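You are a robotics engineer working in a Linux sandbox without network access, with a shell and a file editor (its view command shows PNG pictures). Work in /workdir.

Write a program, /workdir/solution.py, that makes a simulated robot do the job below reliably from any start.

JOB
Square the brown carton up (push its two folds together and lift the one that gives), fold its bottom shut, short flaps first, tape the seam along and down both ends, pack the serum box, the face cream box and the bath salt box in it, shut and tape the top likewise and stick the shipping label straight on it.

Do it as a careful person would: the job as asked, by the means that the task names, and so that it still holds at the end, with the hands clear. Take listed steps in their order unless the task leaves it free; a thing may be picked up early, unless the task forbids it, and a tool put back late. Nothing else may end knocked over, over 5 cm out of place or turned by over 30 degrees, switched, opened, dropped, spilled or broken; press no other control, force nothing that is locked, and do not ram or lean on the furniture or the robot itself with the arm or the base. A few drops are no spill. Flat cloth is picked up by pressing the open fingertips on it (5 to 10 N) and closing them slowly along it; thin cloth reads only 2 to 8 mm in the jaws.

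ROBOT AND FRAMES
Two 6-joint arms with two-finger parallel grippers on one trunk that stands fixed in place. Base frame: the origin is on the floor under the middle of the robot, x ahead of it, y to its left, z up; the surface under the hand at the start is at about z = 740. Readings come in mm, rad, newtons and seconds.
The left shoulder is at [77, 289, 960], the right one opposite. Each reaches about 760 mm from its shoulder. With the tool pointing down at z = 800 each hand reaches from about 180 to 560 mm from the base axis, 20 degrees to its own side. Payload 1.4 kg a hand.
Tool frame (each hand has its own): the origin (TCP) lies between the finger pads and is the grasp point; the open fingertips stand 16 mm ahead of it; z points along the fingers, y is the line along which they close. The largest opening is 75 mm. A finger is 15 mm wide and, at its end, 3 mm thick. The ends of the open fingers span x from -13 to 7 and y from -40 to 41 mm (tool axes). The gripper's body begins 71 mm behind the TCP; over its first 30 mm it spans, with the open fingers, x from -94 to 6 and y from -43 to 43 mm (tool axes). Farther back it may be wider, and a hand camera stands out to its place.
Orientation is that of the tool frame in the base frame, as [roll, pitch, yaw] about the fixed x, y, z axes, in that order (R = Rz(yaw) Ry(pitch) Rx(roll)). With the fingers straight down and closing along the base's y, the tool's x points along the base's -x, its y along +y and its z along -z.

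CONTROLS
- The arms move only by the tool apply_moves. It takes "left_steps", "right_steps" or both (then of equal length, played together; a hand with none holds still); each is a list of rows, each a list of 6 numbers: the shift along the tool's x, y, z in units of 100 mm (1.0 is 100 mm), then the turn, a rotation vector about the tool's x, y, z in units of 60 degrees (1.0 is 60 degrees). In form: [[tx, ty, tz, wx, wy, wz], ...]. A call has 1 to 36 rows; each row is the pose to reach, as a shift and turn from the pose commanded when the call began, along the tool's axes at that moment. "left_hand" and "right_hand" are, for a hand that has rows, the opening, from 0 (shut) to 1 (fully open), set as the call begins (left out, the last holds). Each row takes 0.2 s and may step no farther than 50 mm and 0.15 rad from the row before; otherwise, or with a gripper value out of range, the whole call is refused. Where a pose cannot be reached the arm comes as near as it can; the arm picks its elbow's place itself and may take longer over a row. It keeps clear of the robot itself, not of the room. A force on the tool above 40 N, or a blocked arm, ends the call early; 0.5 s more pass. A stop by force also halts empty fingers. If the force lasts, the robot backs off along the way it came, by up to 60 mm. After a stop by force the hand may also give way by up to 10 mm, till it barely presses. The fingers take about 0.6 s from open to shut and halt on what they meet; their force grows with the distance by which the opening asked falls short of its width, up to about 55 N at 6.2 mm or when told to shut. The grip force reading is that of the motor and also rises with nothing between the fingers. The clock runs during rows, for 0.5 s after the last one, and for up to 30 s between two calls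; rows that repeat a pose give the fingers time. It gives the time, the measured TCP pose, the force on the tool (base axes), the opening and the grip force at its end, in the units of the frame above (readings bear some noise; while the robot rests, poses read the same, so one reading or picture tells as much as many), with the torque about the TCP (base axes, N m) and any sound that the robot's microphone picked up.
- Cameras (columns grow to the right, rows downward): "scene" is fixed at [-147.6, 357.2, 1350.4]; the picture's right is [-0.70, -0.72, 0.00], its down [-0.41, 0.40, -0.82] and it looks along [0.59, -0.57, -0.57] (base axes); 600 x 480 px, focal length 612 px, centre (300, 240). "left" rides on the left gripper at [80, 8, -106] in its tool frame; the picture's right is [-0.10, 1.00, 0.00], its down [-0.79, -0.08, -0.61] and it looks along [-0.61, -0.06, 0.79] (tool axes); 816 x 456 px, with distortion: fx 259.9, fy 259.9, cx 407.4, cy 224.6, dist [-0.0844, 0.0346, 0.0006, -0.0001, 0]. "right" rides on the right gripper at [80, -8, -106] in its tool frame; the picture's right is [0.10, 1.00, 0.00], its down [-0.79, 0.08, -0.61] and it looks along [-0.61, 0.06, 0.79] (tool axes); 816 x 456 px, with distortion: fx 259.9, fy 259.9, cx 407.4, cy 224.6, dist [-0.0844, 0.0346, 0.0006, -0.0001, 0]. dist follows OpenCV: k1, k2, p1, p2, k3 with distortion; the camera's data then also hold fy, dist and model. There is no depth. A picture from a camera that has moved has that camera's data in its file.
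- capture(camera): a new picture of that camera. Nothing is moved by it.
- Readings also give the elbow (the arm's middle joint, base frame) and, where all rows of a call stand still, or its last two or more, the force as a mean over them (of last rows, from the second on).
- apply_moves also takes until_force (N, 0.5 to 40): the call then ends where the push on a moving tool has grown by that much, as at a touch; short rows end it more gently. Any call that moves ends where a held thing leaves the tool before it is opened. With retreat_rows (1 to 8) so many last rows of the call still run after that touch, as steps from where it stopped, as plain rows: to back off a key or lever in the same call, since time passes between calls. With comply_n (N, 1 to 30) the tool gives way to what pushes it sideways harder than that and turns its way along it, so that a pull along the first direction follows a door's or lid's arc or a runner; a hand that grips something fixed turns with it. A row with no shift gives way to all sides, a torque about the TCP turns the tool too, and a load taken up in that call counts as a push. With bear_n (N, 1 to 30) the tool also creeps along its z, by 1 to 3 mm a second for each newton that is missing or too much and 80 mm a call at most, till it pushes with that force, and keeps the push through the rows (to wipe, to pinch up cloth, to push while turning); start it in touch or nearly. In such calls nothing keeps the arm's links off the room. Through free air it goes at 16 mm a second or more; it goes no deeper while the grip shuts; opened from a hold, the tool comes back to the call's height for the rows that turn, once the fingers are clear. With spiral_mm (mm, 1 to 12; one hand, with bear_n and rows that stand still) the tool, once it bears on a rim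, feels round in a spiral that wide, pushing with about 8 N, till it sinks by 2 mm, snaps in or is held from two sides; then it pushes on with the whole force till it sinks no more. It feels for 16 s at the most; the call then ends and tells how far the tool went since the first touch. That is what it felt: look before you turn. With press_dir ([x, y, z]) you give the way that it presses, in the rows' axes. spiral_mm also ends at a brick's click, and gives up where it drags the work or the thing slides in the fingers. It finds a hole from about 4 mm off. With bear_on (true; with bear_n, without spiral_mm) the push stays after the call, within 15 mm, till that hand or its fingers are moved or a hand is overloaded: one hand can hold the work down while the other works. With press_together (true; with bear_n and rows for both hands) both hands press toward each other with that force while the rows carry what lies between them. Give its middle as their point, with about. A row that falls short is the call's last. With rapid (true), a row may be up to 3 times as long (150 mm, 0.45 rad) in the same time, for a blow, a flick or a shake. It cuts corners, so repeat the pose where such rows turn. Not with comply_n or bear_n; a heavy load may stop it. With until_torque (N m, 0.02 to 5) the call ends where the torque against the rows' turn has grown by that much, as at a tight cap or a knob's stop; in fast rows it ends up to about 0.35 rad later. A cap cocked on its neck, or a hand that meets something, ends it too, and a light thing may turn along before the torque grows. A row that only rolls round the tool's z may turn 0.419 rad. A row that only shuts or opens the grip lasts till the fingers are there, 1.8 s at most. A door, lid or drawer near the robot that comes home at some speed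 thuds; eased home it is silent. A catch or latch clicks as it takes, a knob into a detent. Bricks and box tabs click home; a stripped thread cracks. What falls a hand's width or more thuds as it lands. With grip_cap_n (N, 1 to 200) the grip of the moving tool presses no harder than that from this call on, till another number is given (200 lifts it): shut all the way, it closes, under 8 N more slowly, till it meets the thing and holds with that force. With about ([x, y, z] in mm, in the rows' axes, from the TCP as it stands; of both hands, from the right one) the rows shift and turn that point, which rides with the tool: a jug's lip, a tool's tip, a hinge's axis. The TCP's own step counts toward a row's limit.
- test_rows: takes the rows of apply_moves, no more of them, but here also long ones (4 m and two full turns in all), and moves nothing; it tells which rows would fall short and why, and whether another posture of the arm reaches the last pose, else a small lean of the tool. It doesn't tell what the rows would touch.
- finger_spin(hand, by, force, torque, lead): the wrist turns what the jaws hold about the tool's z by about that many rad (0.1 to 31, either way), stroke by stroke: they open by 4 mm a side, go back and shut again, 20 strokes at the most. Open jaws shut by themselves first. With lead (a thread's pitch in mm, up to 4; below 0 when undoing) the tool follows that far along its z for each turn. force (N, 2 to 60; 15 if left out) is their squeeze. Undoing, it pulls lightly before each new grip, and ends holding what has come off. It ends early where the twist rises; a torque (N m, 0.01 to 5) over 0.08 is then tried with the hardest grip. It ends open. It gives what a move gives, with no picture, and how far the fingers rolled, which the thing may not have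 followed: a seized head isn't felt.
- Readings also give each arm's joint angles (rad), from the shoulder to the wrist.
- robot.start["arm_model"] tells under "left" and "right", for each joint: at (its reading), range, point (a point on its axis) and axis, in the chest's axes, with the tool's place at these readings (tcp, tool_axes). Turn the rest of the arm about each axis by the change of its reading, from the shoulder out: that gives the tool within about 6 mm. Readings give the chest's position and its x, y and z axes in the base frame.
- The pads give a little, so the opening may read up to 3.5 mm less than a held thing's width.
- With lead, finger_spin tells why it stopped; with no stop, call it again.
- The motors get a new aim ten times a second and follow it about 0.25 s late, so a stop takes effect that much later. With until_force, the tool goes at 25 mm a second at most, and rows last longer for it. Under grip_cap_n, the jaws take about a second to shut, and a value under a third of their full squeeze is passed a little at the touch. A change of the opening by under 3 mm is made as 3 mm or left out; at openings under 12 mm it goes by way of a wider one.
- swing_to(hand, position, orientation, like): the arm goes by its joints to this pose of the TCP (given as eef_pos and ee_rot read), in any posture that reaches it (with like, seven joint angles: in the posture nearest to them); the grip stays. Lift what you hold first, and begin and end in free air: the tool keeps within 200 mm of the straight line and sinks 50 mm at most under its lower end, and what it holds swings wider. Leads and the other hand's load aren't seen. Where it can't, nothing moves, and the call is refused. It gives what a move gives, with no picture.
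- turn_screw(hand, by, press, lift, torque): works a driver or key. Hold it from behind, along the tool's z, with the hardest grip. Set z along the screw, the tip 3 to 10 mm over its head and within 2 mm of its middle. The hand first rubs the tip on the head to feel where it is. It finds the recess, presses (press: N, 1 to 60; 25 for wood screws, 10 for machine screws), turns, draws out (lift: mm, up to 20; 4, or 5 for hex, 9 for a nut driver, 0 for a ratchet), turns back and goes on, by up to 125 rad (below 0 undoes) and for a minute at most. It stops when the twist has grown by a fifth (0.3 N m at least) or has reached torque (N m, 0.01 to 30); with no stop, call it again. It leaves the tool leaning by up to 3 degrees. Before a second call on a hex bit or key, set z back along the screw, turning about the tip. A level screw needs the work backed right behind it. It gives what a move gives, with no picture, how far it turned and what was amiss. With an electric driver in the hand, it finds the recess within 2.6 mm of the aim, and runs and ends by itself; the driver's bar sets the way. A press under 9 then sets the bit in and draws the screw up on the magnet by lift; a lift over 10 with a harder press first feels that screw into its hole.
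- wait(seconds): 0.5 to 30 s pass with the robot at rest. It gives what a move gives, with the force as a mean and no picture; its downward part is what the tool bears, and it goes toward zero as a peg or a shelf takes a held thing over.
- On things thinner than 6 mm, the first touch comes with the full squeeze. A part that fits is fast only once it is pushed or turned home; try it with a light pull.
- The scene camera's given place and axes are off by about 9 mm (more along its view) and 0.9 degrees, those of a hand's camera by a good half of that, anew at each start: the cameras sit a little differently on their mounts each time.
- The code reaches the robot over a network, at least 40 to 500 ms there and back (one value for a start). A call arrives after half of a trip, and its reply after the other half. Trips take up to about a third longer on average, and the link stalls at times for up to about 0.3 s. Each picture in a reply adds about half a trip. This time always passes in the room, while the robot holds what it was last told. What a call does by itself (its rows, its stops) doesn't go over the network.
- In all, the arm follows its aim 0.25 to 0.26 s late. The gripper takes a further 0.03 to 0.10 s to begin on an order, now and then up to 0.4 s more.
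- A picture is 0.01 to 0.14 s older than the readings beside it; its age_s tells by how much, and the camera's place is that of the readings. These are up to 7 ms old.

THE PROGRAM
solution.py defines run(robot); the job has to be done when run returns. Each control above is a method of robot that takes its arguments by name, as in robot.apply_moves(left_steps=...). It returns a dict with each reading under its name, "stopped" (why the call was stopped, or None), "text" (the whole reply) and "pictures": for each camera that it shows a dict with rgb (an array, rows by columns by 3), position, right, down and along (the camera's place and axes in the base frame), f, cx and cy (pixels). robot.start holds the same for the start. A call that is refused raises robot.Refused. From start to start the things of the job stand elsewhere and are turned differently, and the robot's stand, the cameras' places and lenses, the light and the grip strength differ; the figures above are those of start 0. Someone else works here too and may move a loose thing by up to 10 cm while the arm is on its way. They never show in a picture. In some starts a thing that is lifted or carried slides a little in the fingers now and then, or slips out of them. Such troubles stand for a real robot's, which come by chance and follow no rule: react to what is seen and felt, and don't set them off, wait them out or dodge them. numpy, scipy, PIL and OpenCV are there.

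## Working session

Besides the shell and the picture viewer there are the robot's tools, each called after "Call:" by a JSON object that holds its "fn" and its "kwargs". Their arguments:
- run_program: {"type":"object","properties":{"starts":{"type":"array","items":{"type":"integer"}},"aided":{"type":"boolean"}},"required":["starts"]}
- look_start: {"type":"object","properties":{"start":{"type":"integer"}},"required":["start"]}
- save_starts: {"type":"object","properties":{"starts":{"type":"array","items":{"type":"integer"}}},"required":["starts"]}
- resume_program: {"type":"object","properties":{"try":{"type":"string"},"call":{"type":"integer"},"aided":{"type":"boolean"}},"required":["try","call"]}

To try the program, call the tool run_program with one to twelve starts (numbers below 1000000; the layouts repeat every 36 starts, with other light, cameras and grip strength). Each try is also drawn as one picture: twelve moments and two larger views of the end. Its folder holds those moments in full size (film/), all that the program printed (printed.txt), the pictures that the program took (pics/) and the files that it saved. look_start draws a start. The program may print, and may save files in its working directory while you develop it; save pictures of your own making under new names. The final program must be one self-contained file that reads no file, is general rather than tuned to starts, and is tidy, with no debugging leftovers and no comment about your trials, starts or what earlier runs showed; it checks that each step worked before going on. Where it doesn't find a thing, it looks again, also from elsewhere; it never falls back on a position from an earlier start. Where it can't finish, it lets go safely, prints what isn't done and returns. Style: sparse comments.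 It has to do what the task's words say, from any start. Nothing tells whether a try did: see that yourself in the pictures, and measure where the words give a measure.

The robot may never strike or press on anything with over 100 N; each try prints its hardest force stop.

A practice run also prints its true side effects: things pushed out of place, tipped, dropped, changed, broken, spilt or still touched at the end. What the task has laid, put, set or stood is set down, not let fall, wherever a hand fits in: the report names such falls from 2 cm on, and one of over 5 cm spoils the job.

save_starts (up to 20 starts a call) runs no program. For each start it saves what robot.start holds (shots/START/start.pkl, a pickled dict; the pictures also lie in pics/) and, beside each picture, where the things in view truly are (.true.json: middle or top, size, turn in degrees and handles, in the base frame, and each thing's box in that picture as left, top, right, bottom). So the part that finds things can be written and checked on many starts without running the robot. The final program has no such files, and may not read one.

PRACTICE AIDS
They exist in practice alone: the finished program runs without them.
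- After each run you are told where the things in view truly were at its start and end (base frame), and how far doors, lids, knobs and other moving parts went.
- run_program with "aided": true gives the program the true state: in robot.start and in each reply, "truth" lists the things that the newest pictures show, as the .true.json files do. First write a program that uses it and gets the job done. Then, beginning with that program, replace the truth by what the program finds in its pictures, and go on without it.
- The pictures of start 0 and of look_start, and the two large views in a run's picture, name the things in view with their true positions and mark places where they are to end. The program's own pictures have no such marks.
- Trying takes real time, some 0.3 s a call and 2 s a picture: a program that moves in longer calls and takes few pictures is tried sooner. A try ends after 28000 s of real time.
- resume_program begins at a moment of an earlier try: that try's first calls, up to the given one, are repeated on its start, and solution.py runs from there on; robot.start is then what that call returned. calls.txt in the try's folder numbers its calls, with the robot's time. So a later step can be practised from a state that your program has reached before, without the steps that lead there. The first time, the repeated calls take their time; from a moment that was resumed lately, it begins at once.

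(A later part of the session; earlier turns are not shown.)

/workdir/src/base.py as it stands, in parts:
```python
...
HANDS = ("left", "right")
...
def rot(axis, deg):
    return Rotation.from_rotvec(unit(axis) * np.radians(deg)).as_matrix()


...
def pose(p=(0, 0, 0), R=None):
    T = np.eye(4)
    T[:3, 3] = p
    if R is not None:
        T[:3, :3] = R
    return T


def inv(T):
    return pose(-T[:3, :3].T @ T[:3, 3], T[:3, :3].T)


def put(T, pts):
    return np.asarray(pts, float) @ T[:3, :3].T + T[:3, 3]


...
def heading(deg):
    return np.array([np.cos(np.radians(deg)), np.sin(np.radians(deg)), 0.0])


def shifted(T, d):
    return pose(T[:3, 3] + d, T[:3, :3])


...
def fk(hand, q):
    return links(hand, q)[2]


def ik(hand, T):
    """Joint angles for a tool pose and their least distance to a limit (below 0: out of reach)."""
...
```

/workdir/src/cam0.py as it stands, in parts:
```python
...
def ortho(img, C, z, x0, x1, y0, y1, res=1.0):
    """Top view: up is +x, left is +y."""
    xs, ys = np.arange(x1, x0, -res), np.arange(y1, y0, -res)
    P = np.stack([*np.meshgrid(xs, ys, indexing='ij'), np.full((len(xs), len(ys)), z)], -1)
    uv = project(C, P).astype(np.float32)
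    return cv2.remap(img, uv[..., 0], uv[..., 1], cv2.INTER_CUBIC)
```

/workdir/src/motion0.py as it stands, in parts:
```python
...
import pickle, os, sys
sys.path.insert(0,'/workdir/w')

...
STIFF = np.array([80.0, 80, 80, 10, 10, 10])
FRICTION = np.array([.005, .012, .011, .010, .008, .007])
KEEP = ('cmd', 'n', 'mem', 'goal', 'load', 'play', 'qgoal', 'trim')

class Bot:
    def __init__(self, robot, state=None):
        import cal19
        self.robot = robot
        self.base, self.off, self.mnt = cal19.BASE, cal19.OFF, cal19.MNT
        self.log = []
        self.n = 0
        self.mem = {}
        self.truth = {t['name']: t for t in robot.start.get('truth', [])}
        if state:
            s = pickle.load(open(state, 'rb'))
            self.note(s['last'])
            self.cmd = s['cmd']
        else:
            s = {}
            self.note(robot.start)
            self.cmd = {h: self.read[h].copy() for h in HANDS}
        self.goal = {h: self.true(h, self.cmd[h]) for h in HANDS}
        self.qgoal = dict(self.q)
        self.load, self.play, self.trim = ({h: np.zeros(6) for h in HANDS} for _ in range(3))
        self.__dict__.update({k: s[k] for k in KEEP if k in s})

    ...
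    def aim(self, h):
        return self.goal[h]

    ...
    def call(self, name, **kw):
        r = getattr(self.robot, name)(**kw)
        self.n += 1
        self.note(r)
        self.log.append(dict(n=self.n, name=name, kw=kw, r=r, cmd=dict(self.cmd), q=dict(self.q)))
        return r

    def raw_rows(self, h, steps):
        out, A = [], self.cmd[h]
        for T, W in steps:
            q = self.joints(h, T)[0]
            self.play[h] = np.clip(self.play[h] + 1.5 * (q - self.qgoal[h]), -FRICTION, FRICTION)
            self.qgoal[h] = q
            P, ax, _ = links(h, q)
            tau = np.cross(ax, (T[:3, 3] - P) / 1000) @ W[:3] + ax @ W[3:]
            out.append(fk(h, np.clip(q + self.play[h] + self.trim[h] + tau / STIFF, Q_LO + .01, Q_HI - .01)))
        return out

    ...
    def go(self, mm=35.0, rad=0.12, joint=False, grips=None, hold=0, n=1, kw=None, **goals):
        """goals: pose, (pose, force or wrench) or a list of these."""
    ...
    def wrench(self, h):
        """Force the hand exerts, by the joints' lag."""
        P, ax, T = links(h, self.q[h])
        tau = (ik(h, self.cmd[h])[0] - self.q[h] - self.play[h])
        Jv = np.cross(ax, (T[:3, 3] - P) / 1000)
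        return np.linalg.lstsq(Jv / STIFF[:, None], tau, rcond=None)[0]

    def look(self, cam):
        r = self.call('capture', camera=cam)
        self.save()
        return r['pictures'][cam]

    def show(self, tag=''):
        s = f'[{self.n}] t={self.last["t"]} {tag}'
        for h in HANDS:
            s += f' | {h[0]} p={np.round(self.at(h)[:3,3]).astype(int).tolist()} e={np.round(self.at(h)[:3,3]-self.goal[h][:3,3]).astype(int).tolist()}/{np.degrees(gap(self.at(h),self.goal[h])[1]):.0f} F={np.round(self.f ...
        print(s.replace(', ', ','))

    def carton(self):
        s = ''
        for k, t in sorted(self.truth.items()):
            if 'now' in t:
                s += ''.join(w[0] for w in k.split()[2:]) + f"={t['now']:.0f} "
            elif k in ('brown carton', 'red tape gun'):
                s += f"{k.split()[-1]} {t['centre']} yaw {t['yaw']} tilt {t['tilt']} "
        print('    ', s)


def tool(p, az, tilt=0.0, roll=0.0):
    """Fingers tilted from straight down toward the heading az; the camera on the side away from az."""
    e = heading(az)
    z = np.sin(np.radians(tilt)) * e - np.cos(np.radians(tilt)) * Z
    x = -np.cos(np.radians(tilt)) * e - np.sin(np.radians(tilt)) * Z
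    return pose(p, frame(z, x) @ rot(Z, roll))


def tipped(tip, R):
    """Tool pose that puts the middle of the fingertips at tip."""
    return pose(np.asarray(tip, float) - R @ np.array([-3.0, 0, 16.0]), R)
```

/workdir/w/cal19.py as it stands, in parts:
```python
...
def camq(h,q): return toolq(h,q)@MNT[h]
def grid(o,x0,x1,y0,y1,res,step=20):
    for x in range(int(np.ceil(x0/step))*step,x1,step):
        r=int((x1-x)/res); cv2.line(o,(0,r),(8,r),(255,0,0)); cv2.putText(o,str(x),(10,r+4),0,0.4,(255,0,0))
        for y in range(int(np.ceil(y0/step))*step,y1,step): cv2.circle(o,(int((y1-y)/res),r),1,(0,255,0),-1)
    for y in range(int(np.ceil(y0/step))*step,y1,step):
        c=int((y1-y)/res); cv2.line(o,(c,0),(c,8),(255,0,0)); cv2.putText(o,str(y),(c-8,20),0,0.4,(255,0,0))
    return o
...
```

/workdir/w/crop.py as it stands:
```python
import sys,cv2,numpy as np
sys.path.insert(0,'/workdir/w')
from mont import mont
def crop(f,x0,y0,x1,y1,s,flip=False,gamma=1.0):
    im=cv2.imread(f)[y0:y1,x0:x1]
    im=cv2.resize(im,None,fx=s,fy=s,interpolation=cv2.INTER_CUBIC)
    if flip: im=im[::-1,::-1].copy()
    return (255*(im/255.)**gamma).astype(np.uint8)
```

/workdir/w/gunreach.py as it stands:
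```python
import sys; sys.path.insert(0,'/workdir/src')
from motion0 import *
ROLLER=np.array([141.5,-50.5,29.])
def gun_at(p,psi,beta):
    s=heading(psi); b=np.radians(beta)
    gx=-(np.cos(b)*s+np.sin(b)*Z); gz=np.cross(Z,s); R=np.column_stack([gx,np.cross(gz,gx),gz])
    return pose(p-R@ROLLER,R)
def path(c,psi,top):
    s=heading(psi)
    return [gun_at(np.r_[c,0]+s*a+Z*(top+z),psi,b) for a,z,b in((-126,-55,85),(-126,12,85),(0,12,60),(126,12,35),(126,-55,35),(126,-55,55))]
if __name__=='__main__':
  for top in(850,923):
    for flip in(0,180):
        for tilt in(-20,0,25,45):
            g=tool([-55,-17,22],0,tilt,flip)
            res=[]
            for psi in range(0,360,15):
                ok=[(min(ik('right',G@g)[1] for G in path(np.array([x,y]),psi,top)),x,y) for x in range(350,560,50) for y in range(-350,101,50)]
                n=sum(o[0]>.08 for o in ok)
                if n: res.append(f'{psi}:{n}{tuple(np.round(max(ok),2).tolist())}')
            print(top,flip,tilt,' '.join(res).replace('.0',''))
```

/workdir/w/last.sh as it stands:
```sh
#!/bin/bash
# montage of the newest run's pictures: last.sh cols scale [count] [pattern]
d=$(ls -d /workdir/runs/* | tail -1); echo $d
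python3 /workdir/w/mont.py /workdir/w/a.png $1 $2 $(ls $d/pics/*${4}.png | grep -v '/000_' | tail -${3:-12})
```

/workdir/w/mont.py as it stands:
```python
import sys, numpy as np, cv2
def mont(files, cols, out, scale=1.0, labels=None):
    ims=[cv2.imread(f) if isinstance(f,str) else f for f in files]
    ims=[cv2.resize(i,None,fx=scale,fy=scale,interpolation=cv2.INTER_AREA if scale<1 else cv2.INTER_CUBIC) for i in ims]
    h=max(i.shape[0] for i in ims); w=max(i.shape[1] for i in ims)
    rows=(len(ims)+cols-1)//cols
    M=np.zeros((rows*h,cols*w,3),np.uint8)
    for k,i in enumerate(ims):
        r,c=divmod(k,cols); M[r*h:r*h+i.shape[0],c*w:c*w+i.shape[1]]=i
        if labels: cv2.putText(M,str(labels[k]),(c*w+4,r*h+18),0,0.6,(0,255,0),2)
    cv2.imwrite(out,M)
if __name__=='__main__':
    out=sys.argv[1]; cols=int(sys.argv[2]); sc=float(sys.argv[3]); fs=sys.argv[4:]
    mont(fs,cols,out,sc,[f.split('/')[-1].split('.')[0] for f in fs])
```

```bash
cd /workdir; cat > w/gunreach2.py <<'E'
import sys; sys.path.insert(0,'/workdir/w')
from gunreach import *
def path(c,psi,top,b0,b1):
    s=heading(psi)
    return [gun_at(np.r_[c,0]+s*a+Z*(top+z),psi,b) for a,z,b in((-126,-55,b0),(-126,12,b0),(0,12,55),(126,12,b1),(126,-55,b1),(126,-55,55))]
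for b0,b1 in((80,35),(65,35),(50,35)):
  for top in(850,923):
        for tilt in(0,15,30,45):
            g=tool([-50,-17,22],0,tilt,0)
            res=[]
            for psi in range(105,230,15):
                ok=[(min(ik('right',G@g)[1] for G in path(np.array([x,y]),psi,top,b0,b1)),x,y) for x in range(300,560,30) for y in range(-480,101,40)]
                n=sum(o[0]>.08 for o in ok)
                if n: res.append(f'{psi}:{n}{tuple(np.round(max(ok),2).tolist())}')
            print(b0,top,tilt,' '.join(res).replace('0.0,','0,').replace('0.0)','0)'))
E
time python3 w/gunreach2.py
```

```text
80 850 0 
80 850 15 180:2(0.09, 420, -160) 195:1(0.12, 360, -80) 210:1(0.09, 300, 0)
80 850 30 
80 850 45 
80 923 0 
80 923 15 
80 923 30 
80 923 45 
65 850 0 
65 850 15 135:2(0.14, 420, -480) 150:2(0.12, 480, -400) 165:3(0.12, 480, -280) 180:4(0.12, 480, -160) 195:4(0.15, 390, -80) 210:4(0.15, 360, 0)
65 850 30 150:3(0.15, 450, -400) 165:1(0.27, 480, -320) 180:2(0.21, 480, -200) 195:2(0.14, 450, -80) 210:3(0.14, 360, 0) 225:2(0.11, 300, 40)
65 850 45 150:3(0.18, 450, -440) 165:2(0.18, 480, -360) 180:2(0.23, 480, -240) 195:3(0.18, 450, -120) 210:1(0.24, 390, -40) 225:2(0.2, 300, 40)
65 923 0 
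65 923 15 135:3(0.14, 450, -480) 150:3(0.11, 450, -360) 165:2(0.11, 420, -240) 180:1(0.12, 450, -160) 195:1(0.13, 420, -40) 210:1(0.11, 330, 40)
65 923 30 135:4(0.26, 420, -480) 150:4(0.19, 450, -360) 165:5(0.16, 480, -280) 180:4(0.22, 420, -160) 195:5(0.19, 390, -80) 210:4(0.25, 330, 0)
65 923 45 135:3(0.21, 420, -480) 150:2(0.15, 450, -400) 165:3(0.14, 480, -280) 180:2(0.15, 450, -160) 195:3(0.21, 390, -80) 210:2(0.25, 330, 0)
50 850 0 
50 850 15 135:2(0.14, 420, -480) 150:5(0.18, 540, -400) 165:6(0.15, 510, -320) 180:10(0.18, 540, -120) 195:12(0.24, 510, 0) 210:9(0.19, 390, 80) 225:1(0.17, 300, 80)
50 850 30 150:8(0.28, 480, -480) 165:6(0.29, 510, -360) 180:10(0.29, 510, -240) 195:17(0.28, 510, -80) 210:12(0.28, 450, 40) 225:6(0.27, 360, 80)
50 850 45 150:6(0.27, 480, -480) 165:10(0.39, 510, -400) 180:10(0.38, 540, -280) 195:22(0.39, 510, -160) 210:14(0.38, 450, -40) 225:11(0.39, 390, 40)
50 923 0 
50 923 15 135:5(0.14, 510, -480) 150:7(0.18, 540, -400) 165:6(0.16, 540, -240) 180:6(0.25, 540, -120) 195:6(0.25, 480, 0) 210:5(0.22, 390, 80)
50 923 30 135:7(0.26, 420, -480) 150:12(0.28, 480, -400) 165:11(0.28, 540, -320) 180:14(0.3, 540, -160) 195:16(0.28, 480, -40) 210:13(0.29, 390, 40) 225:2(0.26, 300, 80)
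50 923 45 135:6(0.21, 420, -480) 150:13(0.36, 480, -440) 165:14(0.33, 510, -320) 180:16(0.35, 540, -200) 195:22(0.39, 480, -120) 210:16(0.39, 420, 0) 225:4(0.4, 330, 80)
real	0m32.547s
user	0m32.512s
sys	0m0.053s
```

```bash
cd /workdir; cat > solution.py <<'E'
import sys; sys.path.insert(0,'/workdir/src')
from motion0 import *
def run(robot):
    b=Bot(robot,'/workdir/runs/014_start19/state44.pkl')
    F=pose([393,-148,740],rot(Z,-76)); u=F[:3,0]; v=F[:3,1]
    RR=b.aim('right')[:3,:3]; RL=b.aim('left')[:3,:3]
    def C(a,d=0,lean=0):
        a=np.radians(a); return tipped(put(F,[110+150*np.cos(a)+5+d+lean*.15,0,3.5+150*np.sin(a)-6]),rot(v,-lean)@RR)
    L=lambda a,z:tipped(put(F,[a,0,z]),RL)
    b.go(left=(L(-116,0),-3*Z),right=[C(75,10),C(82)])
    b.go(right=[(C(90,0,10),-1*u),(C(100,0,20),-2*u-Z),(C(108,0,25),-2*u-2*Z)])
    b.show('108')
    b.go(left=[L(-125,10),L(-170,90),L(-250,160)])
    b.go(right=[(C(a,0,25),-.5*u-3*Z) for a in (117,126,136)],hold=1); b.show('136')
    b.look('scene'); b.carton()
    b.call('wait',seconds=8)
    b.go(right=[C(a,3,25) for a in range(126,59,-11)],hold=1); b.show('off')
    b.look('scene'); b.carton()
    t=b.truth['brown carton']; F=pose([*t['centre'][:2],740],rot(Z,t['yaw'])); u=F[:3,0]; v=F[:3,1]
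    # long flap on top, near end
    az=t['yaw']+90
    def P(a,r=55,d=2):
        a=np.radians(a); return tipped(put(F,[10,-54-r*np.cos(a)-d*np.sin(a),155-r*np.sin(a)+d*np.cos(a)]),tool([0,0,0],az,min(np.degrees(a)*.6,50))[:3,:3])
    b.go(right=[shifted(b.aim('right'),70*Z),P(0,55,40)])
    b.go(right=[P(a) for a in range(0,46,15)],hold=1); b.show('flap45'); b.look('scene'); b.carton()
    b.go(right=[P(a) for a in range(30,-16,-15)],hold=1); b.look('scene'); b.carton()
E
```

```text
(no output)
```

Call:
{"fn": "resume_program", "kwargs": {"try": "014_start19", "call": 44, "aided": true}}

```text
start 19: the program ran to its end; ended at 99 s after 13 calls; force stops 0; side effects: none; picture: runs/015_start19/film.png
truly, at the start (base frame, mm): brown carton middle [385.0, -148.0, 742.0], turned -75.0 degrees; serum box middle [257.0, 189.0, 759.0], turned 96.0 degrees; brown carton inside top [342.0, -159.0, 818.0], turned -75.0 degrees; face cream box middle [382.0, 232.0, 760.0], turned -85.0 degrees; bath salt box middle [360.0, 64.0, 756.0], turned 33.0 degrees; shipping label middle [539.0, 130.0, 815.0], turned -88.0 degrees; brown carton left bottom flap middle [294.0, -136.0, 748.0], turned to 0.0 degrees (shut 90.0, open 0.0); brown carton front bottom flap middle [299.0, -171.0, 742.0], turned to 0.0 degrees (shut 90.0, open 0.0); brown carton left wall middle [375.0, -114.0, 748.0], turned to 2.0 degrees (shut 90.0, open 0.0); brown carton left top flap middle [457.0, -91.0, 748.0], turned to 0.0 degrees (shut 90.0, open 0.0); brown carton back bottom flap middle [339.0, -316.0, 751.0], turned to 0.0 degrees (shut 90.0, open 0.0); brown carton front top flap middle [470.0, -124.0, 742.0], turned to 0.0 degrees (shut 90.0, open 0.0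); brown carton back wall middle [424.0, -292.0, 751.0], turned to 178.0 degrees (shut 90.0, open 0.0); brown carton right bottom flap middle [352.0, -348.0, 744.0], turned to -0.0 degrees (shut 90.0, open 0.0); brown carton back top flap middle [510.0, -269.0, 751.0], turned to 0.0 degrees (shut 90.0, open 0.0); red tape gun middle [435.0, -466.0, 769.0], turned 4.0 degrees
truly, at the end (base frame, mm): brown carton middle [406.0, -133.0, 742.0], turned -76.0 degrees; serum box middle [257.0, 189.0, 759.0], turned 96.0 degrees; face cream box middle [382.0, 232.0, 760.0], turned -85.0 degrees; bath salt box middle [360.0, 64.0, 756.0], turned 33.0 degrees; shipping label middle [539.0, 130.0, 815.0], turned -88.0 degrees; brown carton back bottom flap middle [320.0, -149.0, 886.0], turned to 14.9 degrees (shut 90.0, open 0.0); brown carton back wall middle [405.0, -128.0, 895.0], turned to 88.1 degrees (shut 90.0, open 0.0); brown carton right bottom flap middle [351.0, -260.0, 819.0], turned to -0.0 degrees (shut 90.0, open 0.0); brown carton left wall middle [377.0, -22.0, 819.0], turned to 91.9 degrees (shut 90.0, open 0.0); brown carton left bottom flap middle [295.0, -43.0, 819.0], turned to -0.0 degrees (shut 90.0, open 0.0); brown carton front bottom flap middle [320.0, -155.0, 743.0], turned to 1.2 degrees (shut 90.0, open 0.0); brown carton right wall middle [433.0, -239.0, 819.0], turned to 91.9 degrees (shut 90.0, open 0.0); brown carton left top flap middle [460.0, -2.0, 819.0], turned to 1.3 degrees (shut 90.0, open 0.0); brown carton back top flap middle [491.0, -106.0, 896.0], turned to -0.5 degrees (shut 90.0, open 0.0); brown carton right top flap middle [515.0, -218.0, 819.0], turned to -0.0 degrees (shut 90.0, open 0.0); label feeder middle [565.0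, 131.0, 777.0], turned -88.0 degrees
truly, parts that move: brown carton left bottom flap turns from 90 (shut) to 0 (open) degrees: 0 at the start, 0 to 0 on the way, -0 at the end; brown carton front bottom flap turns from 90 (shut) to 0 (open) degrees: 0 at the start, 0 to 1.2 on the way, 1.2 at the end; brown carton left wall turns from 90 (shut) to 0 (open) degrees: 2 at the start, 2 to 135 on the way, 91.9 at the end; brown carton left top flap turns from 90 (shut) to 0 (open) degrees: 0 at the start, 0 to 3.8 on the way, 1.3 at the end; brown carton back bottom flap turns from 90 (shut) to 0 (open) degrees: 0 at the start, 0 to 32.8 on the way, 14.9 at the end; brown carton front top flap turns from 90 (shut) to 0 (open) degrees: 0 at the start, 0 to 0 on the way, 0 at the end; brown carton back wall turns from 90 (shut) to 0 (open) degrees: 178 at the start, 45 to 178 on the way, 88.1 at the end; brown carton right bottom flap turns from 90 (shut) to 0 (open) degrees: -0 at the start, -0 to -0 on the way, -0 at the end
[46] t=73.2 108 | l p=[347,-15,754] e=[-12,13,0]/4 F=[-5,5,7] W=[2,-6,-9] o=0.0 | r p=[405,-213,893] e=[-1,0,-2]/1 F=[1,-3,0] W=[0,2,-1] o=0.0
[48] t=77.3 136 | l p=[323,103,912] e=[-5,1,-1]/1 F=[1,0,-2] W=[0,0,0] o=0.0 | r p=[391,-151,856] e=[0,1,0]/1 F=[-1,-3,3] W=[0,0,-3] o=0.0
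     carton [392.0, -138.0, 742.0] yaw -76.0 tilt 0 bbf=0 btf=-0 bw=45 fbf=0 lbf=-0 ltf=1 lw=135 rbf=-0 rtf=-0 rw=135 
[51] t=89.3 off | l p=[323,104,913] e=[-4,2,-1]/1 F=[1,0,-1] W=[0,-1,0] o=0.0 | r p=[436,-334,883] e=[0,-1,1]/1 F=[0,1,1] W=[0,0,0] o=0.0
     carton [392.0, -137.0, 742.0] yaw -76.0 tilt 0 bbf=0 btf=-0 bw=88 fbf=0 lbf=-0 ltf=1 lw=92 rbf=-0 rtf=-0 rw=92 gun [433.0, -577.0, 769.0] yaw 4.0 tilt 0 
[54] t=95.1 flap45 | l p=[323,104,913] e=[-4,2,-1]/1 F=[2,-2,-2] W=[0,-1,0] o=0.0 | r p=[299,-167,879] e=[6,5,9]/2 F=[2,1,5] W=[3,0,-6] o=0.0
     carton [406.0, -133.0, 742.0] yaw -76.0 tilt 0 bbf=33 btf=-0 bw=88 fbf=1 lbf=-0 ltf=1 lw=92 rbf=-0 rtf=-0 rw=92 
     carton [406.0, -133.0, 742.0] yaw -76.0 tilt 0 bbf=15 btf=-0 bw=88 fbf=1 lbf=-0 ltf=1 lw=92 rbf=-0 rtf=-0 rw=92
```

```bash
cd /workdir
python3 - <<'E'
import sys,pickle; sys.path.insert(0,'w')
from cal19 import *
V,pairs=pickle.load(open('w/sfm.pkl','rb'))
x0,x1,y0,y1,res=50,950,-1000,650,1.2
S=None
for v in V:
    C=camq(v['h'],v['q']); img=v['img'][...,::-1].copy()
    m=cv2.imread(f"w/mask_{v['h']}.png",0)
    o=ortho(img,C,740,x0,x1,y0,y1,res); 
    k=np.ones(img.shape[:2],np.float32); k[190:,250:570]=0; k[:3]=0;k[-3:]=0;k[:,:3]=0;k[:,-3:]=0
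    w=ortho(k,C,740,x0,x1,y0,y1,res)>.99
    xs,ys=np.arange(x1,x0,-res),np.arange(y1,y0,-res); P=np.stack([*np.meshgrid(xs,ys,indexing='ij'),np.full((len(xs),len(ys)),740.)],-1)-C[:3,3]
    d=np.linalg.norm(P,axis=-1); w=w&((P@C[:3,2])>.45*d)
    sc=w*(-P[...,2]/d)
    if S is None: S=sc; O=o*w[...,None]
    else: b=sc>S; S=np.where(b,sc,S); O=np.where(b[...,None],o,O)
cv2.imwrite('w/b.png',grid(O.astype(np.uint8).copy(),x0,x1,y0,y1,res,100))
E
```

```text
(no output)
```

View /workdir/w/b.png

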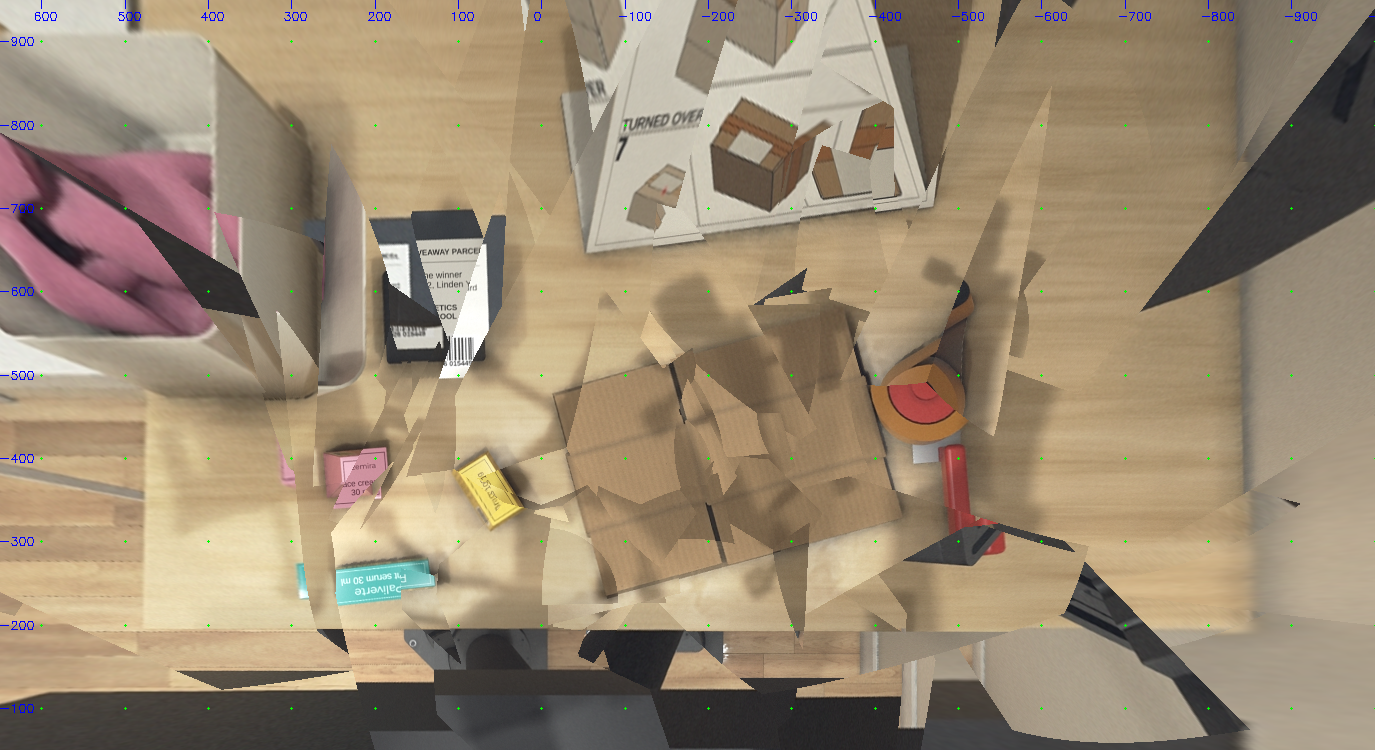

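```bash
cd /workdir; python3 - <<'E'
s=open('src/motion0.py').read()
s=s.replace("'qgoal', 'trim')","'qgoal', 'trim', 'carry')")
s=s.replace("        self.__dict__.update({k","        self.carry = {h: (0.0, np.zeros(3)) for h in HANDS}\n        self.__dict__.update({k")
s=s.replace("            out.append(fk(h, np.clip(q + self.play","            tau = tau + self.carry[h][0] * np.cross(ax, (put(T, self.carry[h][1]) - P) / 1000)[:, 2]\n            out.append(fk(h, np.clip(q + self.play")
s=s.replace("        Jv = np.cross(ax, (T[:3, 3] - P) / 1000)\n","        tau = tau - self.carry[h][0] * np.cross(ax, (put(T, self.carry[h][1]) - P) / 1000)[:, 2] / STIFF\n        Jv = np.cross(ax, (T[:3, 3] - P) / 1000)\n")
s+='''

ROLLER = np.array([141.5, -50.5, 29.0])


def gun_at(p, psi, beta):
    s = heading(psi); b = np.radians(beta)
    gx = -(np.cos(b) * s + np.sin(b) * Z); gz = np.cross(Z, s)
    R = np.column_stack([gx, np.cross(gz, gx), gz])
    return pose(p - R @ ROLLER, R)
'''
open('src/motion0.py','w').write(s)
E
python3 - <<'E'
import sys; sys.path.insert(0,'/workdir/src')
from motion0 import *
np.set_printoptions(precision=2,suppress=True,linewidth=150)
for yaw in (45,60,75,90):
  for hp in ((340,-560),(380,-600),(300,-620)):
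    G=pose([0,0,740],rot(Z,yaw)); G[:2,3]=np.array(hp)-put(G,[-55,-17,0])[:2]
    print(yaw,hp,G[:2,3],[round(ik('right',G@tool([-55,-17,22],0,t,f))[1],2) for f in(0,180) for t in(0,15,25,35)])
g=tool([-55,-17,22],0,20,180)
for p,b in(([560,-520,752],40),([560,-520,752],80),([510,-430,752],60),([510,-430,752],100),([510,-430,752],140)):
    print(ik('right',gun_at(np.array(p),120,b)@g))
print(ik('left',tool([440,-250,900],-60,45)))
E
```

```text
45 (340, -560) [ 366.87 -509.09] [np.float64(0.64), np.float64(0.53), np.float64(0.44), np.float64(0.34), np.float64(0.57), np.float64(0.68), np.float64(0.76), np.float64(0.76)]
45 (380, -600) [ 406.87 -549.09] [np.float64(0.62), np.float64(0.52), np.float64(0.45), np.float64(0.36), np.float64(0.56), np.float64(0.66), np.float64(0.67), np.float64(0.59)]
45 (300, -620) [ 326.87 -569.09] [np.float64(0.46), np.float64(0.34), np.float64(0.25), np.float64(0.14), np.float64(0.74), np.float64(0.73), np.float64(0.64), np.float64(0.52)]
60 (340, -560) [ 352.78 -503.87] [np.float64(0.38), np.float64(0.25), np.float64(0.16), np.float64(0.05), np.float64(0.82), np.float64(0.74), np.float64(0.63), np.float64(0.49)]
60 (380, -600) [ 392.78 -543.87] [np.float64(0.36), np.float64(0.25), np.float64(0.16), np.float64(0.06), np.float64(0.7), np.float64(0.55), np.float64(0.41), np.float64(0.23)]
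60 (300, -620) [ 312.78 -563.87] [np.float64(0.19), np.float64(0.07), np.float64(-0.02), np.float64(-0.13), np.float64(0.8), np.float64(0.6), np.float64(0.43), np.float64(0.24)]
75 (340, -560) [ 337.81 -502.47] [np.float64(0.11), np.float64(-0.01), np.float64(-0.11), np.float64(-0.22), np.float64(0.84), np.float64(0.62), np.float64(0.44), np.float64(0.24)]
75 (380, -600) [ 377.81 -542.47] [np.float64(0.09), np.float64(-0.02), np.float64(-0.11), np.float64(-0.21), np.float64(0.66), np.float64(0.35), np.float64(0.11), np.float64(-0.19)]
75 (300, -620) [ 297.81 -562.47] [np.float64(-0.08), np.float64(-0.2), np.float64(-0.28), np.float64(-0.38), np.float64(0.77), np.float64(0.47), np.float64(0.24), np.float64(-0.06)]
90 (340, -560) [ 323. -505.] [np.float64(-0.17), np.float64(-0.28), np.float64(-0.36), np.float64(-0.46), np.float64(0.82), np.float64(0.51), np.float64(0.28), np.float64(0.0)]
90 (380, -600) [ 363. -545.] [np.float64(-0.19), np.float64(-0.28), np.float64(-0.36), np.float64(-0.45), np.float64(0.6), np.float64(0.16), np.float64(-0.15), np.float64(-0.42)]
90 (300, -620) [ 283. -565.] [np.float64(-0.37), np.float64(-0.46), np.float64(-0.53), np.float64(-0.6), np.float64(0.75), np.float64(0.37), np.float64(0.07), np.float64(-0.3)]
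(array([-0.37,  0.35,  2.53, -1.04,  0.96, -1.06]), np.float64(0.49689591529741706))
(array([-0.63,  0.59,  1.57,  0.07,  0.59, -0.76]), np.float64(0.5501216298159171))
(array([-0.33,  0.07,  2.5 , -0.61,  0.93, -0.78]), np.float64(0.5575009274226654))
(array([-0.62,  0.62,  1.54,  0.2 ,  0.49, -0.54]), np.float64(0.4581638828161795))
(array([-0.73,  1.52,  0.24,  1.19,  0.23, -0.47]), np.float64(-0.6973742050404519))
(array([ 0.95,  1.3 ,  0.24,  0.82,  1.51, -0.07]), np.float64(-0.17065362279989926))
```

```bash
cd /workdir; tail -3 runs/015_start19/calls.txt; cat > solution.py <<'E'
import sys; sys.path.insert(0,'/workdir/src')
from motion0 import *
def run(robot):
    b=Bot(robot,'/workdir/runs/015_start19/state56.pkl')
    G=pose([433,-577,740],rot(Z,4)); g0=tool([-55,-17,22],0,10); g1=tool([-55,-17,22],0,15,180)
    P=pose([400,-560,740],rot(Z,45)); com=np.array([10,0,25.])
    b.go(right=[shifted(b.aim('right'),[0,-60,40]),shifted(G@g0,80*Z)],joint=True,grips={'right':.6})
    b.go(right=G@g0,mm=25); b.go(grips={'right':0},hold=2)
    b.carry['right']=(2.7,put(inv(g0),com))
    b.go(right=[shifted(G@g0,30*Z),shifted(P@g0,30*Z)],mm=25); b.show('carried')
    b.go(right=P@g0,mm=15); b.carry['right']=(0,com); b.go(grips={'right':.6})
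    b.go(right=[shifted(P@g0,80*Z),shifted(P@tool([-55,-17,22],0,0,-90),80*Z),shifted(P@g1,80*Z)],rad=.14)
    b.look('right'); b.carton()
    t=b.truth['red tape gun']; P=pose([*t['centre'][:2],740],rot(Z,t['yaw']))
    b.go(right=P@g1,mm=25); b.go(grips={'right':0},hold=2); b.show('held')
    b.carry['right']=(2.7,put(inv(g1),com))
    p=np.array([500,-560,752.]); s=heading(120)
    b.go(right=[shifted(P@g1,120*Z)])
    b.go(right=gun_at(p+40*Z,120,55)@g1,left=tool([400,-170,990],-55,50),joint=True,hold=2); b.show('over')
    b.look('left'); b.look('right'); b.carton()
    b.go(right=[gun_at(p,120,55)@g1,(gun_at(p,120,55)@g1,np.r_[-3*Z,np.cross(p-(gun_at(p,120,55)@g1)[:3,3],-3*Z)/1000])],mm=15,hold=1); b.show('down')
    b.look('left'); b.carton()
E
python3 - <<'E'
import sys; sys.path.insert(0,'/workdir/src')
from motion0 import *
print(ik('left',tool([400,-170,990],-55,50)))
E
```

```text
55 95.4 s capture
56 98.3 s apply_moves
57 98.7 s capture
(array([ 0.94136254,  0.6138909 ,  1.18765813,  0.46746389,  1.55657233,
       -0.01193644]), np.float64(0.528239141671678))
```

Call:
{"fn": "resume_program", "kwargs": {"try": "015_start19", "call": 56, "aided": true}}

```text
start 19: the program ran to its end; ended at 129 s after 16 calls; force stops 0; side effects: none; picture: runs/016_start19/film.png
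truly, at the start (base frame, mm): brown carton middle [385.0, -148.0, 742.0], turned -75.0 degrees; serum box middle [257.0, 189.0, 759.0], turned 96.0 degrees; brown carton inside top [342.0, -159.0, 818.0], turned -75.0 degrees; face cream box middle [382.0, 232.0, 760.0], turned -85.0 degrees; bath salt box middle [360.0, 64.0, 756.0], turned 33.0 degrees; shipping label middle [539.0, 130.0, 815.0], turned -88.0 degrees; brown carton left bottom flap middle [294.0, -136.0, 748.0], turned to 0.0 degrees (shut 90.0, open 0.0); brown carton front bottom flap middle [299.0, -171.0, 742.0], turned to 0.0 degrees (shut 90.0, open 0.0); brown carton left wall middle [375.0, -114.0, 748.0], turned to 2.0 degrees (shut 90.0, open 0.0); brown carton left top flap middle [457.0, -91.0, 748.0], turned to 0.0 degrees (shut 90.0, open 0.0); brown carton back bottom flap middle [339.0, -316.0, 751.0], turned to 0.0 degrees (shut 90.0, open 0.0); brown carton front top flap middle [470.0, -124.0, 742.0], turned to 0.0 degrees (shut 90.0, open 0.0); brown carton back wall middle [424.0, -292.0, 751.0], turned to 178.0 degrees (shut 90.0, open 0.0); brown carton right bottom flap middle [352.0, -348.0, 744.0], turned to -0.0 degrees (shut 90.0, open 0.0); brown carton back top flap middle [510.0, -269.0, 751.0], turned to 0.0 degrees (shut 90.0, open 0.0); red tape gun middle [435.0, -466.0, 769.0], turned 4.0 degrees
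truly, at the end (base frame, mm): brown carton middle [406.0, -133.0, 742.0], turned -76.0 degrees; serum box middle [257.0, 189.0, 759.0], turned 96.0 degrees; face cream box middle [382.0, 232.0, 760.0], turned -85.0 degrees; shipping label middle [539.0, 130.0, 815.0], turned -88.0 degrees; brown carton back wall middle [405.0, -128.0, 895.0], turned to 88.1 degrees (shut 90.0, open 0.0); brown carton back bottom flap middle [320.0, -149.0, 886.0], turned to 14.9 degrees (shut 90.0, open 0.0); brown carton back top flap middle [491.0, -106.0, 896.0], turned to -0.5 degrees (shut 90.0, open 0.0); red tape gun middle [402.0, -561.0, 769.0], turned 45.0 degrees; brown carton right wall middle [433.0, -239.0, 819.0], turned to 91.9 degrees (shut 90.0, open 0.0); brown carton right bottom flap middle [351.0, -260.0, 819.0], turned to -0.0 degrees (shut 90.0, open 0.0); brown carton right top flap middle [515.0, -218.0, 819.0], turned to -0.0 degrees (shut 90.0, open 0.0); brown carton left wall middle [377.0, -22.0, 819.0], turned to 91.9 degrees (shut 90.0, open 0.0); brown carton left bottom flap middle [295.0, -43.0, 819.0], turned to -0.0 degrees (shut 90.0, open 0.0); brown carton front bottom flap middle [320.0, -155.0, 743.0], turned to 1.2 degrees (shut 90.0, open 0.0); brown carton front top flap middle [492.0, -111.0, 742.0], turned to 0.7 degrees (shut 90.0, open 0.0); carton leaflet middle [768.0, -244.0, 873.0], turned -82.0 degrees
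truly, parts that move: brown carton left bottom flap turns from 90 (shut) to 0 (open) degrees: 0 at the start, 0 to 0 on the way, -0 at the end; brown carton front bottom flap turns from 90 (shut) to 0 (open) degrees: 0 at the start, 0 to 1.2 on the way, 1.2 at the end; brown carton left wall turns from 90 (shut) to 0 (open) degrees: 2 at the start, 2 to 135 on the way, 91.9 at the end; brown carton left top flap turns from 90 (shut) to 0 (open) degrees: 0 at the start, 0 to 3.8 on the way, 1.3 at the end; brown carton back bottom flap turns from 90 (shut) to 0 (open) degrees: 0 at the start, 0 to 32.8 on the way, 14.9 at the end; brown carton front top flap turns from 90 (shut) to 0 (open) degrees: 0 at the start, 0 to 0.7 on the way, 0.7 at the end; brown carton back wall turns from 90 (shut) to 0 (open) degrees: 178 at the start, 45 to 178 on the way, 88.1 at the end; brown carton right bottom flap turns from 90 (shut) to 0 (open) degrees: -0 at the start, -0 to -0 on the way, -0 at the end
[60] t=107.6 carried | l p=[323,103,913] e=[-4,1,0]/1 F=[2,0,-1] W=[0,-1,0] o=0.0 | r p=[369,-610,786] e=[-4,1,-6]/1 F=[-3,4,-4] W=[1,1,2] o=21.7
   ! out of reach right 14 -1.071 [-0.79  0.54  1.68  0.86  1.6   3.09]
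   # 63 None ['right hand out of reach, approached as far as the arm can: row 15 (row 15: joint 6 at its end (1 is at the shoulder); short by 3.0 mm and 0.14 rad)']
     carton [406.0, -133.0, 742.0] yaw -76.0 tilt 0 bbf=15 btf=-0 bw=88 fbf=1 lbf=-0 ltf=1 lw=92 rbf=-0 rw=92 gun [402.0, -561.0, 769.0] yaw 45.0 tilt 0 
   ! out of reach right 8 -1.068 [-0.88  0.5   1.91  0.59  1.5   3.08]
   # 65 None ['right hand out of reach, approached as far as the arm can: row 9 (row 9: joint 6 at its end (1 is at the shoulder); short by 4.0 mm and 0.14 rad)']
[66] t=118.8 held | l p=[323,104,914] e=[-4,2,0]/0 F=[1,0,-1] W=[0,-1,-1] o=0.0 | r p=[303,-618,811] e=[-1,2,-3]/0 F=[2,-3,-1] W=[0,1,1] o=0.0
   ! out of reach right 8 -1.07 [-0.95  0.39  1.96  0.62  1.41 -3.17]
   # 67 None ['right hand out of reach, approached as far as the arm can: row 10 (row 10: joint 6 at its end (1 is at the shoulder); short by 4.0 mm and 0.14 rad)']
[68] t=125.4 over | l p=[400,-172,990] e=[0,-2,0]/0 F=[-5,7,-3] W=[0,0,0] o=0.0 | r p=[467,-488,1002] e=[3,-6,29]/6 F=[3,-3,0] W=[6,0,-5] o=0.0
     carton [406.0, -133.0, 742.0] yaw -76.0 tilt 0 bbf=15 btf=-0 bw=88 fbf=1 ftf=1 lbf=-0 lw=92 rbf=-0 rtf=-0 rw=92 gun [402.0, -561.0, 769.0] yaw 45.0 tilt 0 
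[71] t=128.3 down | l p=[401,-172,991] e=[1,-2,1]/0 F=[-3,4,-1] W=[0,0,0] o=0.0 | r p=[461,-482,936] e=[-3,1,4]/1 F=[-1,0,2] W=[4,0,-6] o=0.0
     carton [406.0, -133.0, 742.0] yaw -76.0 tilt 0 bbf=15 btf=-0 bw=88 fbf=1 ftf=1 lbf=-0 lw=92 rbf=-0 rtf=-0 rw=92 gun [402.0, -561.0, 769.0] yaw 45.0 tilt 0
```

```bash
cd /workdir; cat > solution.py <<'E'
import sys; sys.path.insert(0,'/workdir/src')
from motion0 import *
def run(robot):
    b=Bot(robot,'/workdir/runs/016_start19/state62.pkl')
    g0=tool([-55,-17,22],0,10); g1=tool([-55,-17,22],0,15,180)
    P=pose([402,-561,740],rot(Z,45)); com=np.array([10,0,25.])
    b.go(right=[shifted(P@g0,80*Z),shifted(P@g1,80*Z)],joint=True)
    b.go(right=P@g1,mm=25); b.go(grips={'right':0},hold=2); b.show('held')
    b.carry['right']=(2.7,put(inv(g1),com))
    p=np.array([500,-560,752.]); s=heading(120)
    b.go(right=[shifted(P@g1,120*Z)])
    b.go(right=gun_at(p+40*Z,120,55)@g1,left=tool([400,-190,990],-55,50),joint=True,hold=2); b.show('over')
    b.look('left'); b.look('right'); b.carton()
    b.go(right=[gun_at(p,120,55)@g1,(gun_at(p,120,55)@g1,np.r_[-3*Z,np.cross(p-(gun_at(p,120,55)@g1)[:3,3],-3*Z)/1000])],mm=15,hold=1); b.show('down')
    b.look('scene'); b.carton()
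E
```

```text
(no output)
```

Call:
{"fn": "resume_program", "kwargs": {"try": "016_start19", "call": 62, "aided": true}}

```text
start 19: the program ran to its end; ended at 132 s after 9 calls; force stops 0; side effects: tape gun is still touched; picture: runs/017_start19/film.png
truly, at the start (base frame, mm): brown carton middle [385.0, -148.0, 742.0], turned -75.0 degrees; serum box middle [257.0, 189.0, 759.0], turned 96.0 degrees; brown carton inside top [342.0, -159.0, 818.0], turned -75.0 degrees; face cream box middle [382.0, 232.0, 760.0], turned -85.0 degrees; bath salt box middle [360.0, 64.0, 756.0], turned 33.0 degrees; shipping label middle [539.0, 130.0, 815.0], turned -88.0 degrees; brown carton left bottom flap middle [294.0, -136.0, 748.0], turned to 0.0 degrees (shut 90.0, open 0.0); brown carton front bottom flap middle [299.0, -171.0, 742.0], turned to 0.0 degrees (shut 90.0, open 0.0); brown carton left wall middle [375.0, -114.0, 748.0], turned to 2.0 degrees (shut 90.0, open 0.0); brown carton left top flap middle [457.0, -91.0, 748.0], turned to 0.0 degrees (shut 90.0, open 0.0); brown carton back bottom flap middle [339.0, -316.0, 751.0], turned to 0.0 degrees (shut 90.0, open 0.0); brown carton front top flap middle [470.0, -124.0, 742.0], turned to 0.0 degrees (shut 90.0, open 0.0); brown carton back wall middle [424.0, -292.0, 751.0], turned to 178.0 degrees (shut 90.0, open 0.0); brown carton right bottom flap middle [352.0, -348.0, 744.0], turned to -0.0 degrees (shut 90.0, open 0.0); brown carton back top flap middle [510.0, -269.0, 751.0], turned to 0.0 degrees (shut 90.0, open 0.0); red tape gun middle [435.0, -466.0, 769.0], turned 4.0 degrees
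truly, at the end (base frame, mm): brown carton middle [406.0, -133.0, 742.0], turned -76.0 degrees; serum box middle [257.0, 189.0, 759.0], turned 96.0 degrees; face cream box middle [382.0, 232.0, 760.0], turned -85.0 degrees; shipping label middle [539.0, 130.0, 815.0], turned -88.0 degrees; red tape gun middle [481.0, -523.0, 897.0], turned -60.0 degrees; brown carton back wall middle [405.0, -128.0, 895.0], turned to 88.1 degrees (shut 90.0, open 0.0); brown carton back bottom flap middle [320.0, -149.0, 886.0], turned to 14.9 degrees (shut 90.0, open 0.0); brown carton back top flap middle [491.0, -106.0, 896.0], turned to -0.5 degrees (shut 90.0, open 0.0); brown carton right wall middle [433.0, -239.0, 819.0], turned to 91.9 degrees (shut 90.0, open 0.0); brown carton right bottom flap middle [351.0, -260.0, 819.0], turned to -0.0 degrees (shut 90.0, open 0.0); brown carton right top flap middle [515.0, -218.0, 819.0], turned to -0.0 degrees (shut 90.0, open 0.0); brown carton left wall middle [377.0, -22.0, 819.0], turned to 91.9 degrees (shut 90.0, open 0.0); brown carton left bottom flap middle [295.0, -43.0, 819.0], turned to -0.0 degrees (shut 90.0, open 0.0); brown carton front bottom flap middle [320.0, -155.0, 743.0], turned to 1.2 degrees (shut 90.0, open 0.0); brown carton front top flap middle [492.0, -111.0, 742.0], turned to 0.7 degrees (shut 90.0, open 0.0); carton leaflet middle [768.0, -244.0, 873.0], turned -82.0 degrees
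truly, parts that move: brown carton left bottom flap turns from 90 (shut) to 0 (open) degrees: 0 at the start, 0 to 0 on the way, -0 at the end; brown carton front bottom flap turns from 90 (shut) to 0 (open) degrees: 0 at the start, 0 to 1.2 on the way, 1.2 at the end; brown carton left wall turns from 90 (shut) to 0 (open) degrees: 2 at the start, 2 to 91.9 on the way, 91.9 at the end; brown carton left top flap turns from 90 (shut) to 0 (open) degrees: 0 at the start, 0 to 1.3 on the way, 1.3 at the end; brown carton back bottom flap turns from 90 (shut) to 0 (open) degrees: 0 at the start, 0 to 14.9 on the way, 14.9 at the end; brown carton front top flap turns from 90 (shut) to 0 (open) degrees: 0 at the start, 0 to 0.7 on the way, 0.7 at the end; brown carton back wall turns from 90 (shut) to 0 (open) degrees: 178 at the start, 88.1 to 178 on the way, 88.1 at the end; brown carton right bottom flap turns from 90 (shut) to 0 (open) degrees: -0 at the start, -0 to -0 on the way, -0 at the end
[65] t=120.2 held | l p=[323,104,914] e=[-4,2,0]/0 F=[1,-1,-1] W=[0,-1,-1] o=0.0 | r p=[373,-611,762] e=[-2,1,0]/0 F=[1,-1,2] W=[0,0,0] o=21.7
[67] t=128.8 over | l p=[400,-192,994] e=[0,-2,4]/1 F=[-3,5,-2] W=[0,0,-1] o=0.0 | r p=[459,-480,962] e=[-4,3,-10]/3 F=[3,-3,-5] W=[1,0,1] o=21.7
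     carton [406.0, -133.0, 742.0] yaw -76.0 tilt 0 bbf=15 btf=-0 bw=88 fbf=1 ftf=1 lbf=-0 lw=92 rbf=-0 rtf=-0 rw=92 gun [474.0, -521.0, 923.0] yaw -63.0 tilt 89 
[70] t=131.7 down | l p=[400,-192,994] e=[0,-2,4]/1 F=[-4,5,-2] W=[0,0,-1] o=0.0 | r p=[462,-481,931] e=[-1,2,-1]/0 F=[0,-1,3] W=[-1,1,-4] o=21.7
     carton [406.0, -133.0, 742.0] yaw -76.0 tilt 0 bbf=15 btf=-0 bw=88 fbf=1 ftf=1 lbf=-0 lw=92 rbf=-0 rtf=-0 rw=92 gun [481.0, -523.0, 897.0] yaw -60.0 tilt 90
```

```bash
cd /workdir; w/last.sh 2 1.0 3
```

```text
/workdir/runs/017_start19
```

View /workdir/w/a.png

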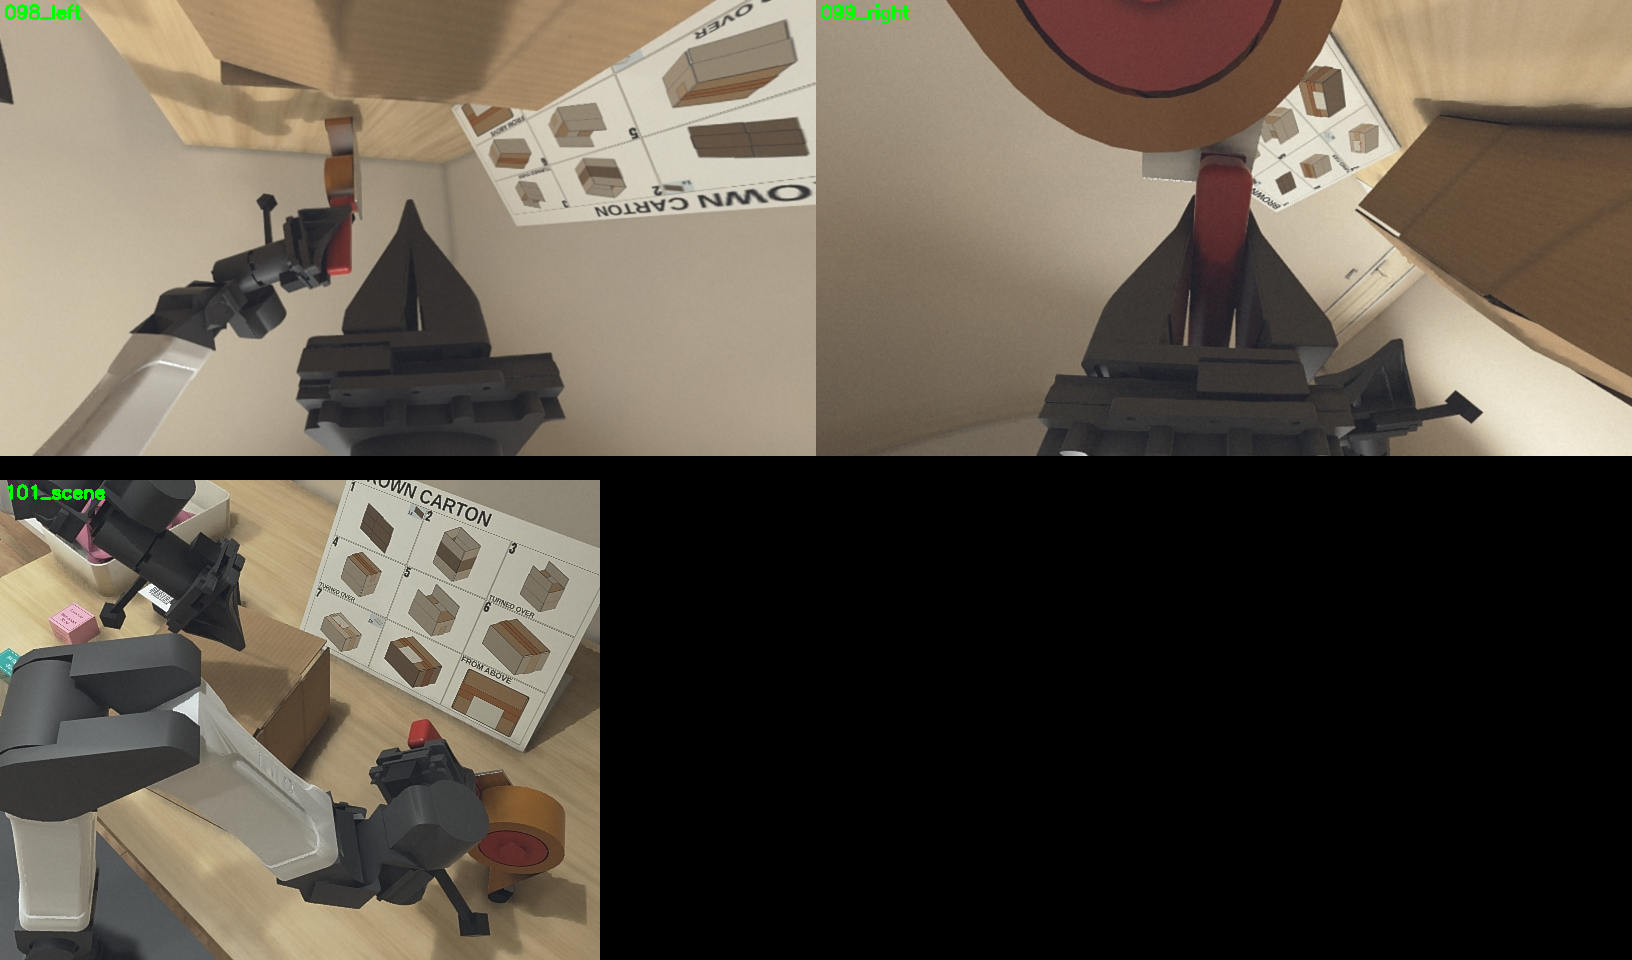

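```bash
cd /workdir; python3 - <<'E'
import sys; sys.path.insert(0,'w')
from crop import *
d='runs/017_start19/pics/'
a=crop(d+'099_right.png',300,110,480,230,4,gamma=.7); b=crop(d+'101_scene.png',400,230,600,440,3,gamma=.7); c=crop(d+'098_left.png',290,100,400,240,4.5,True,.7)
mont([a,b,c],3,'w/b.png')
E
python3 w/cal19.py; cp w/b.png w/c.png;  python3 - <<'E'
import sys; sys.path.insert(0,'/workdir/w')
from crop import *
d='/workdir/runs/017_start19/pics/'
a=crop(d+'099_right.png',300,110,480,230,3,gamma=.7); b=crop(d+'101_scene.png',400,230,600,440,2.7,gamma=.7); c=crop(d+'098_left.png',290,100,400,240,4,True,.7)
mont([a,b,c],3,'/workdir/w/b.png')
E
```

```text
(no output)
```

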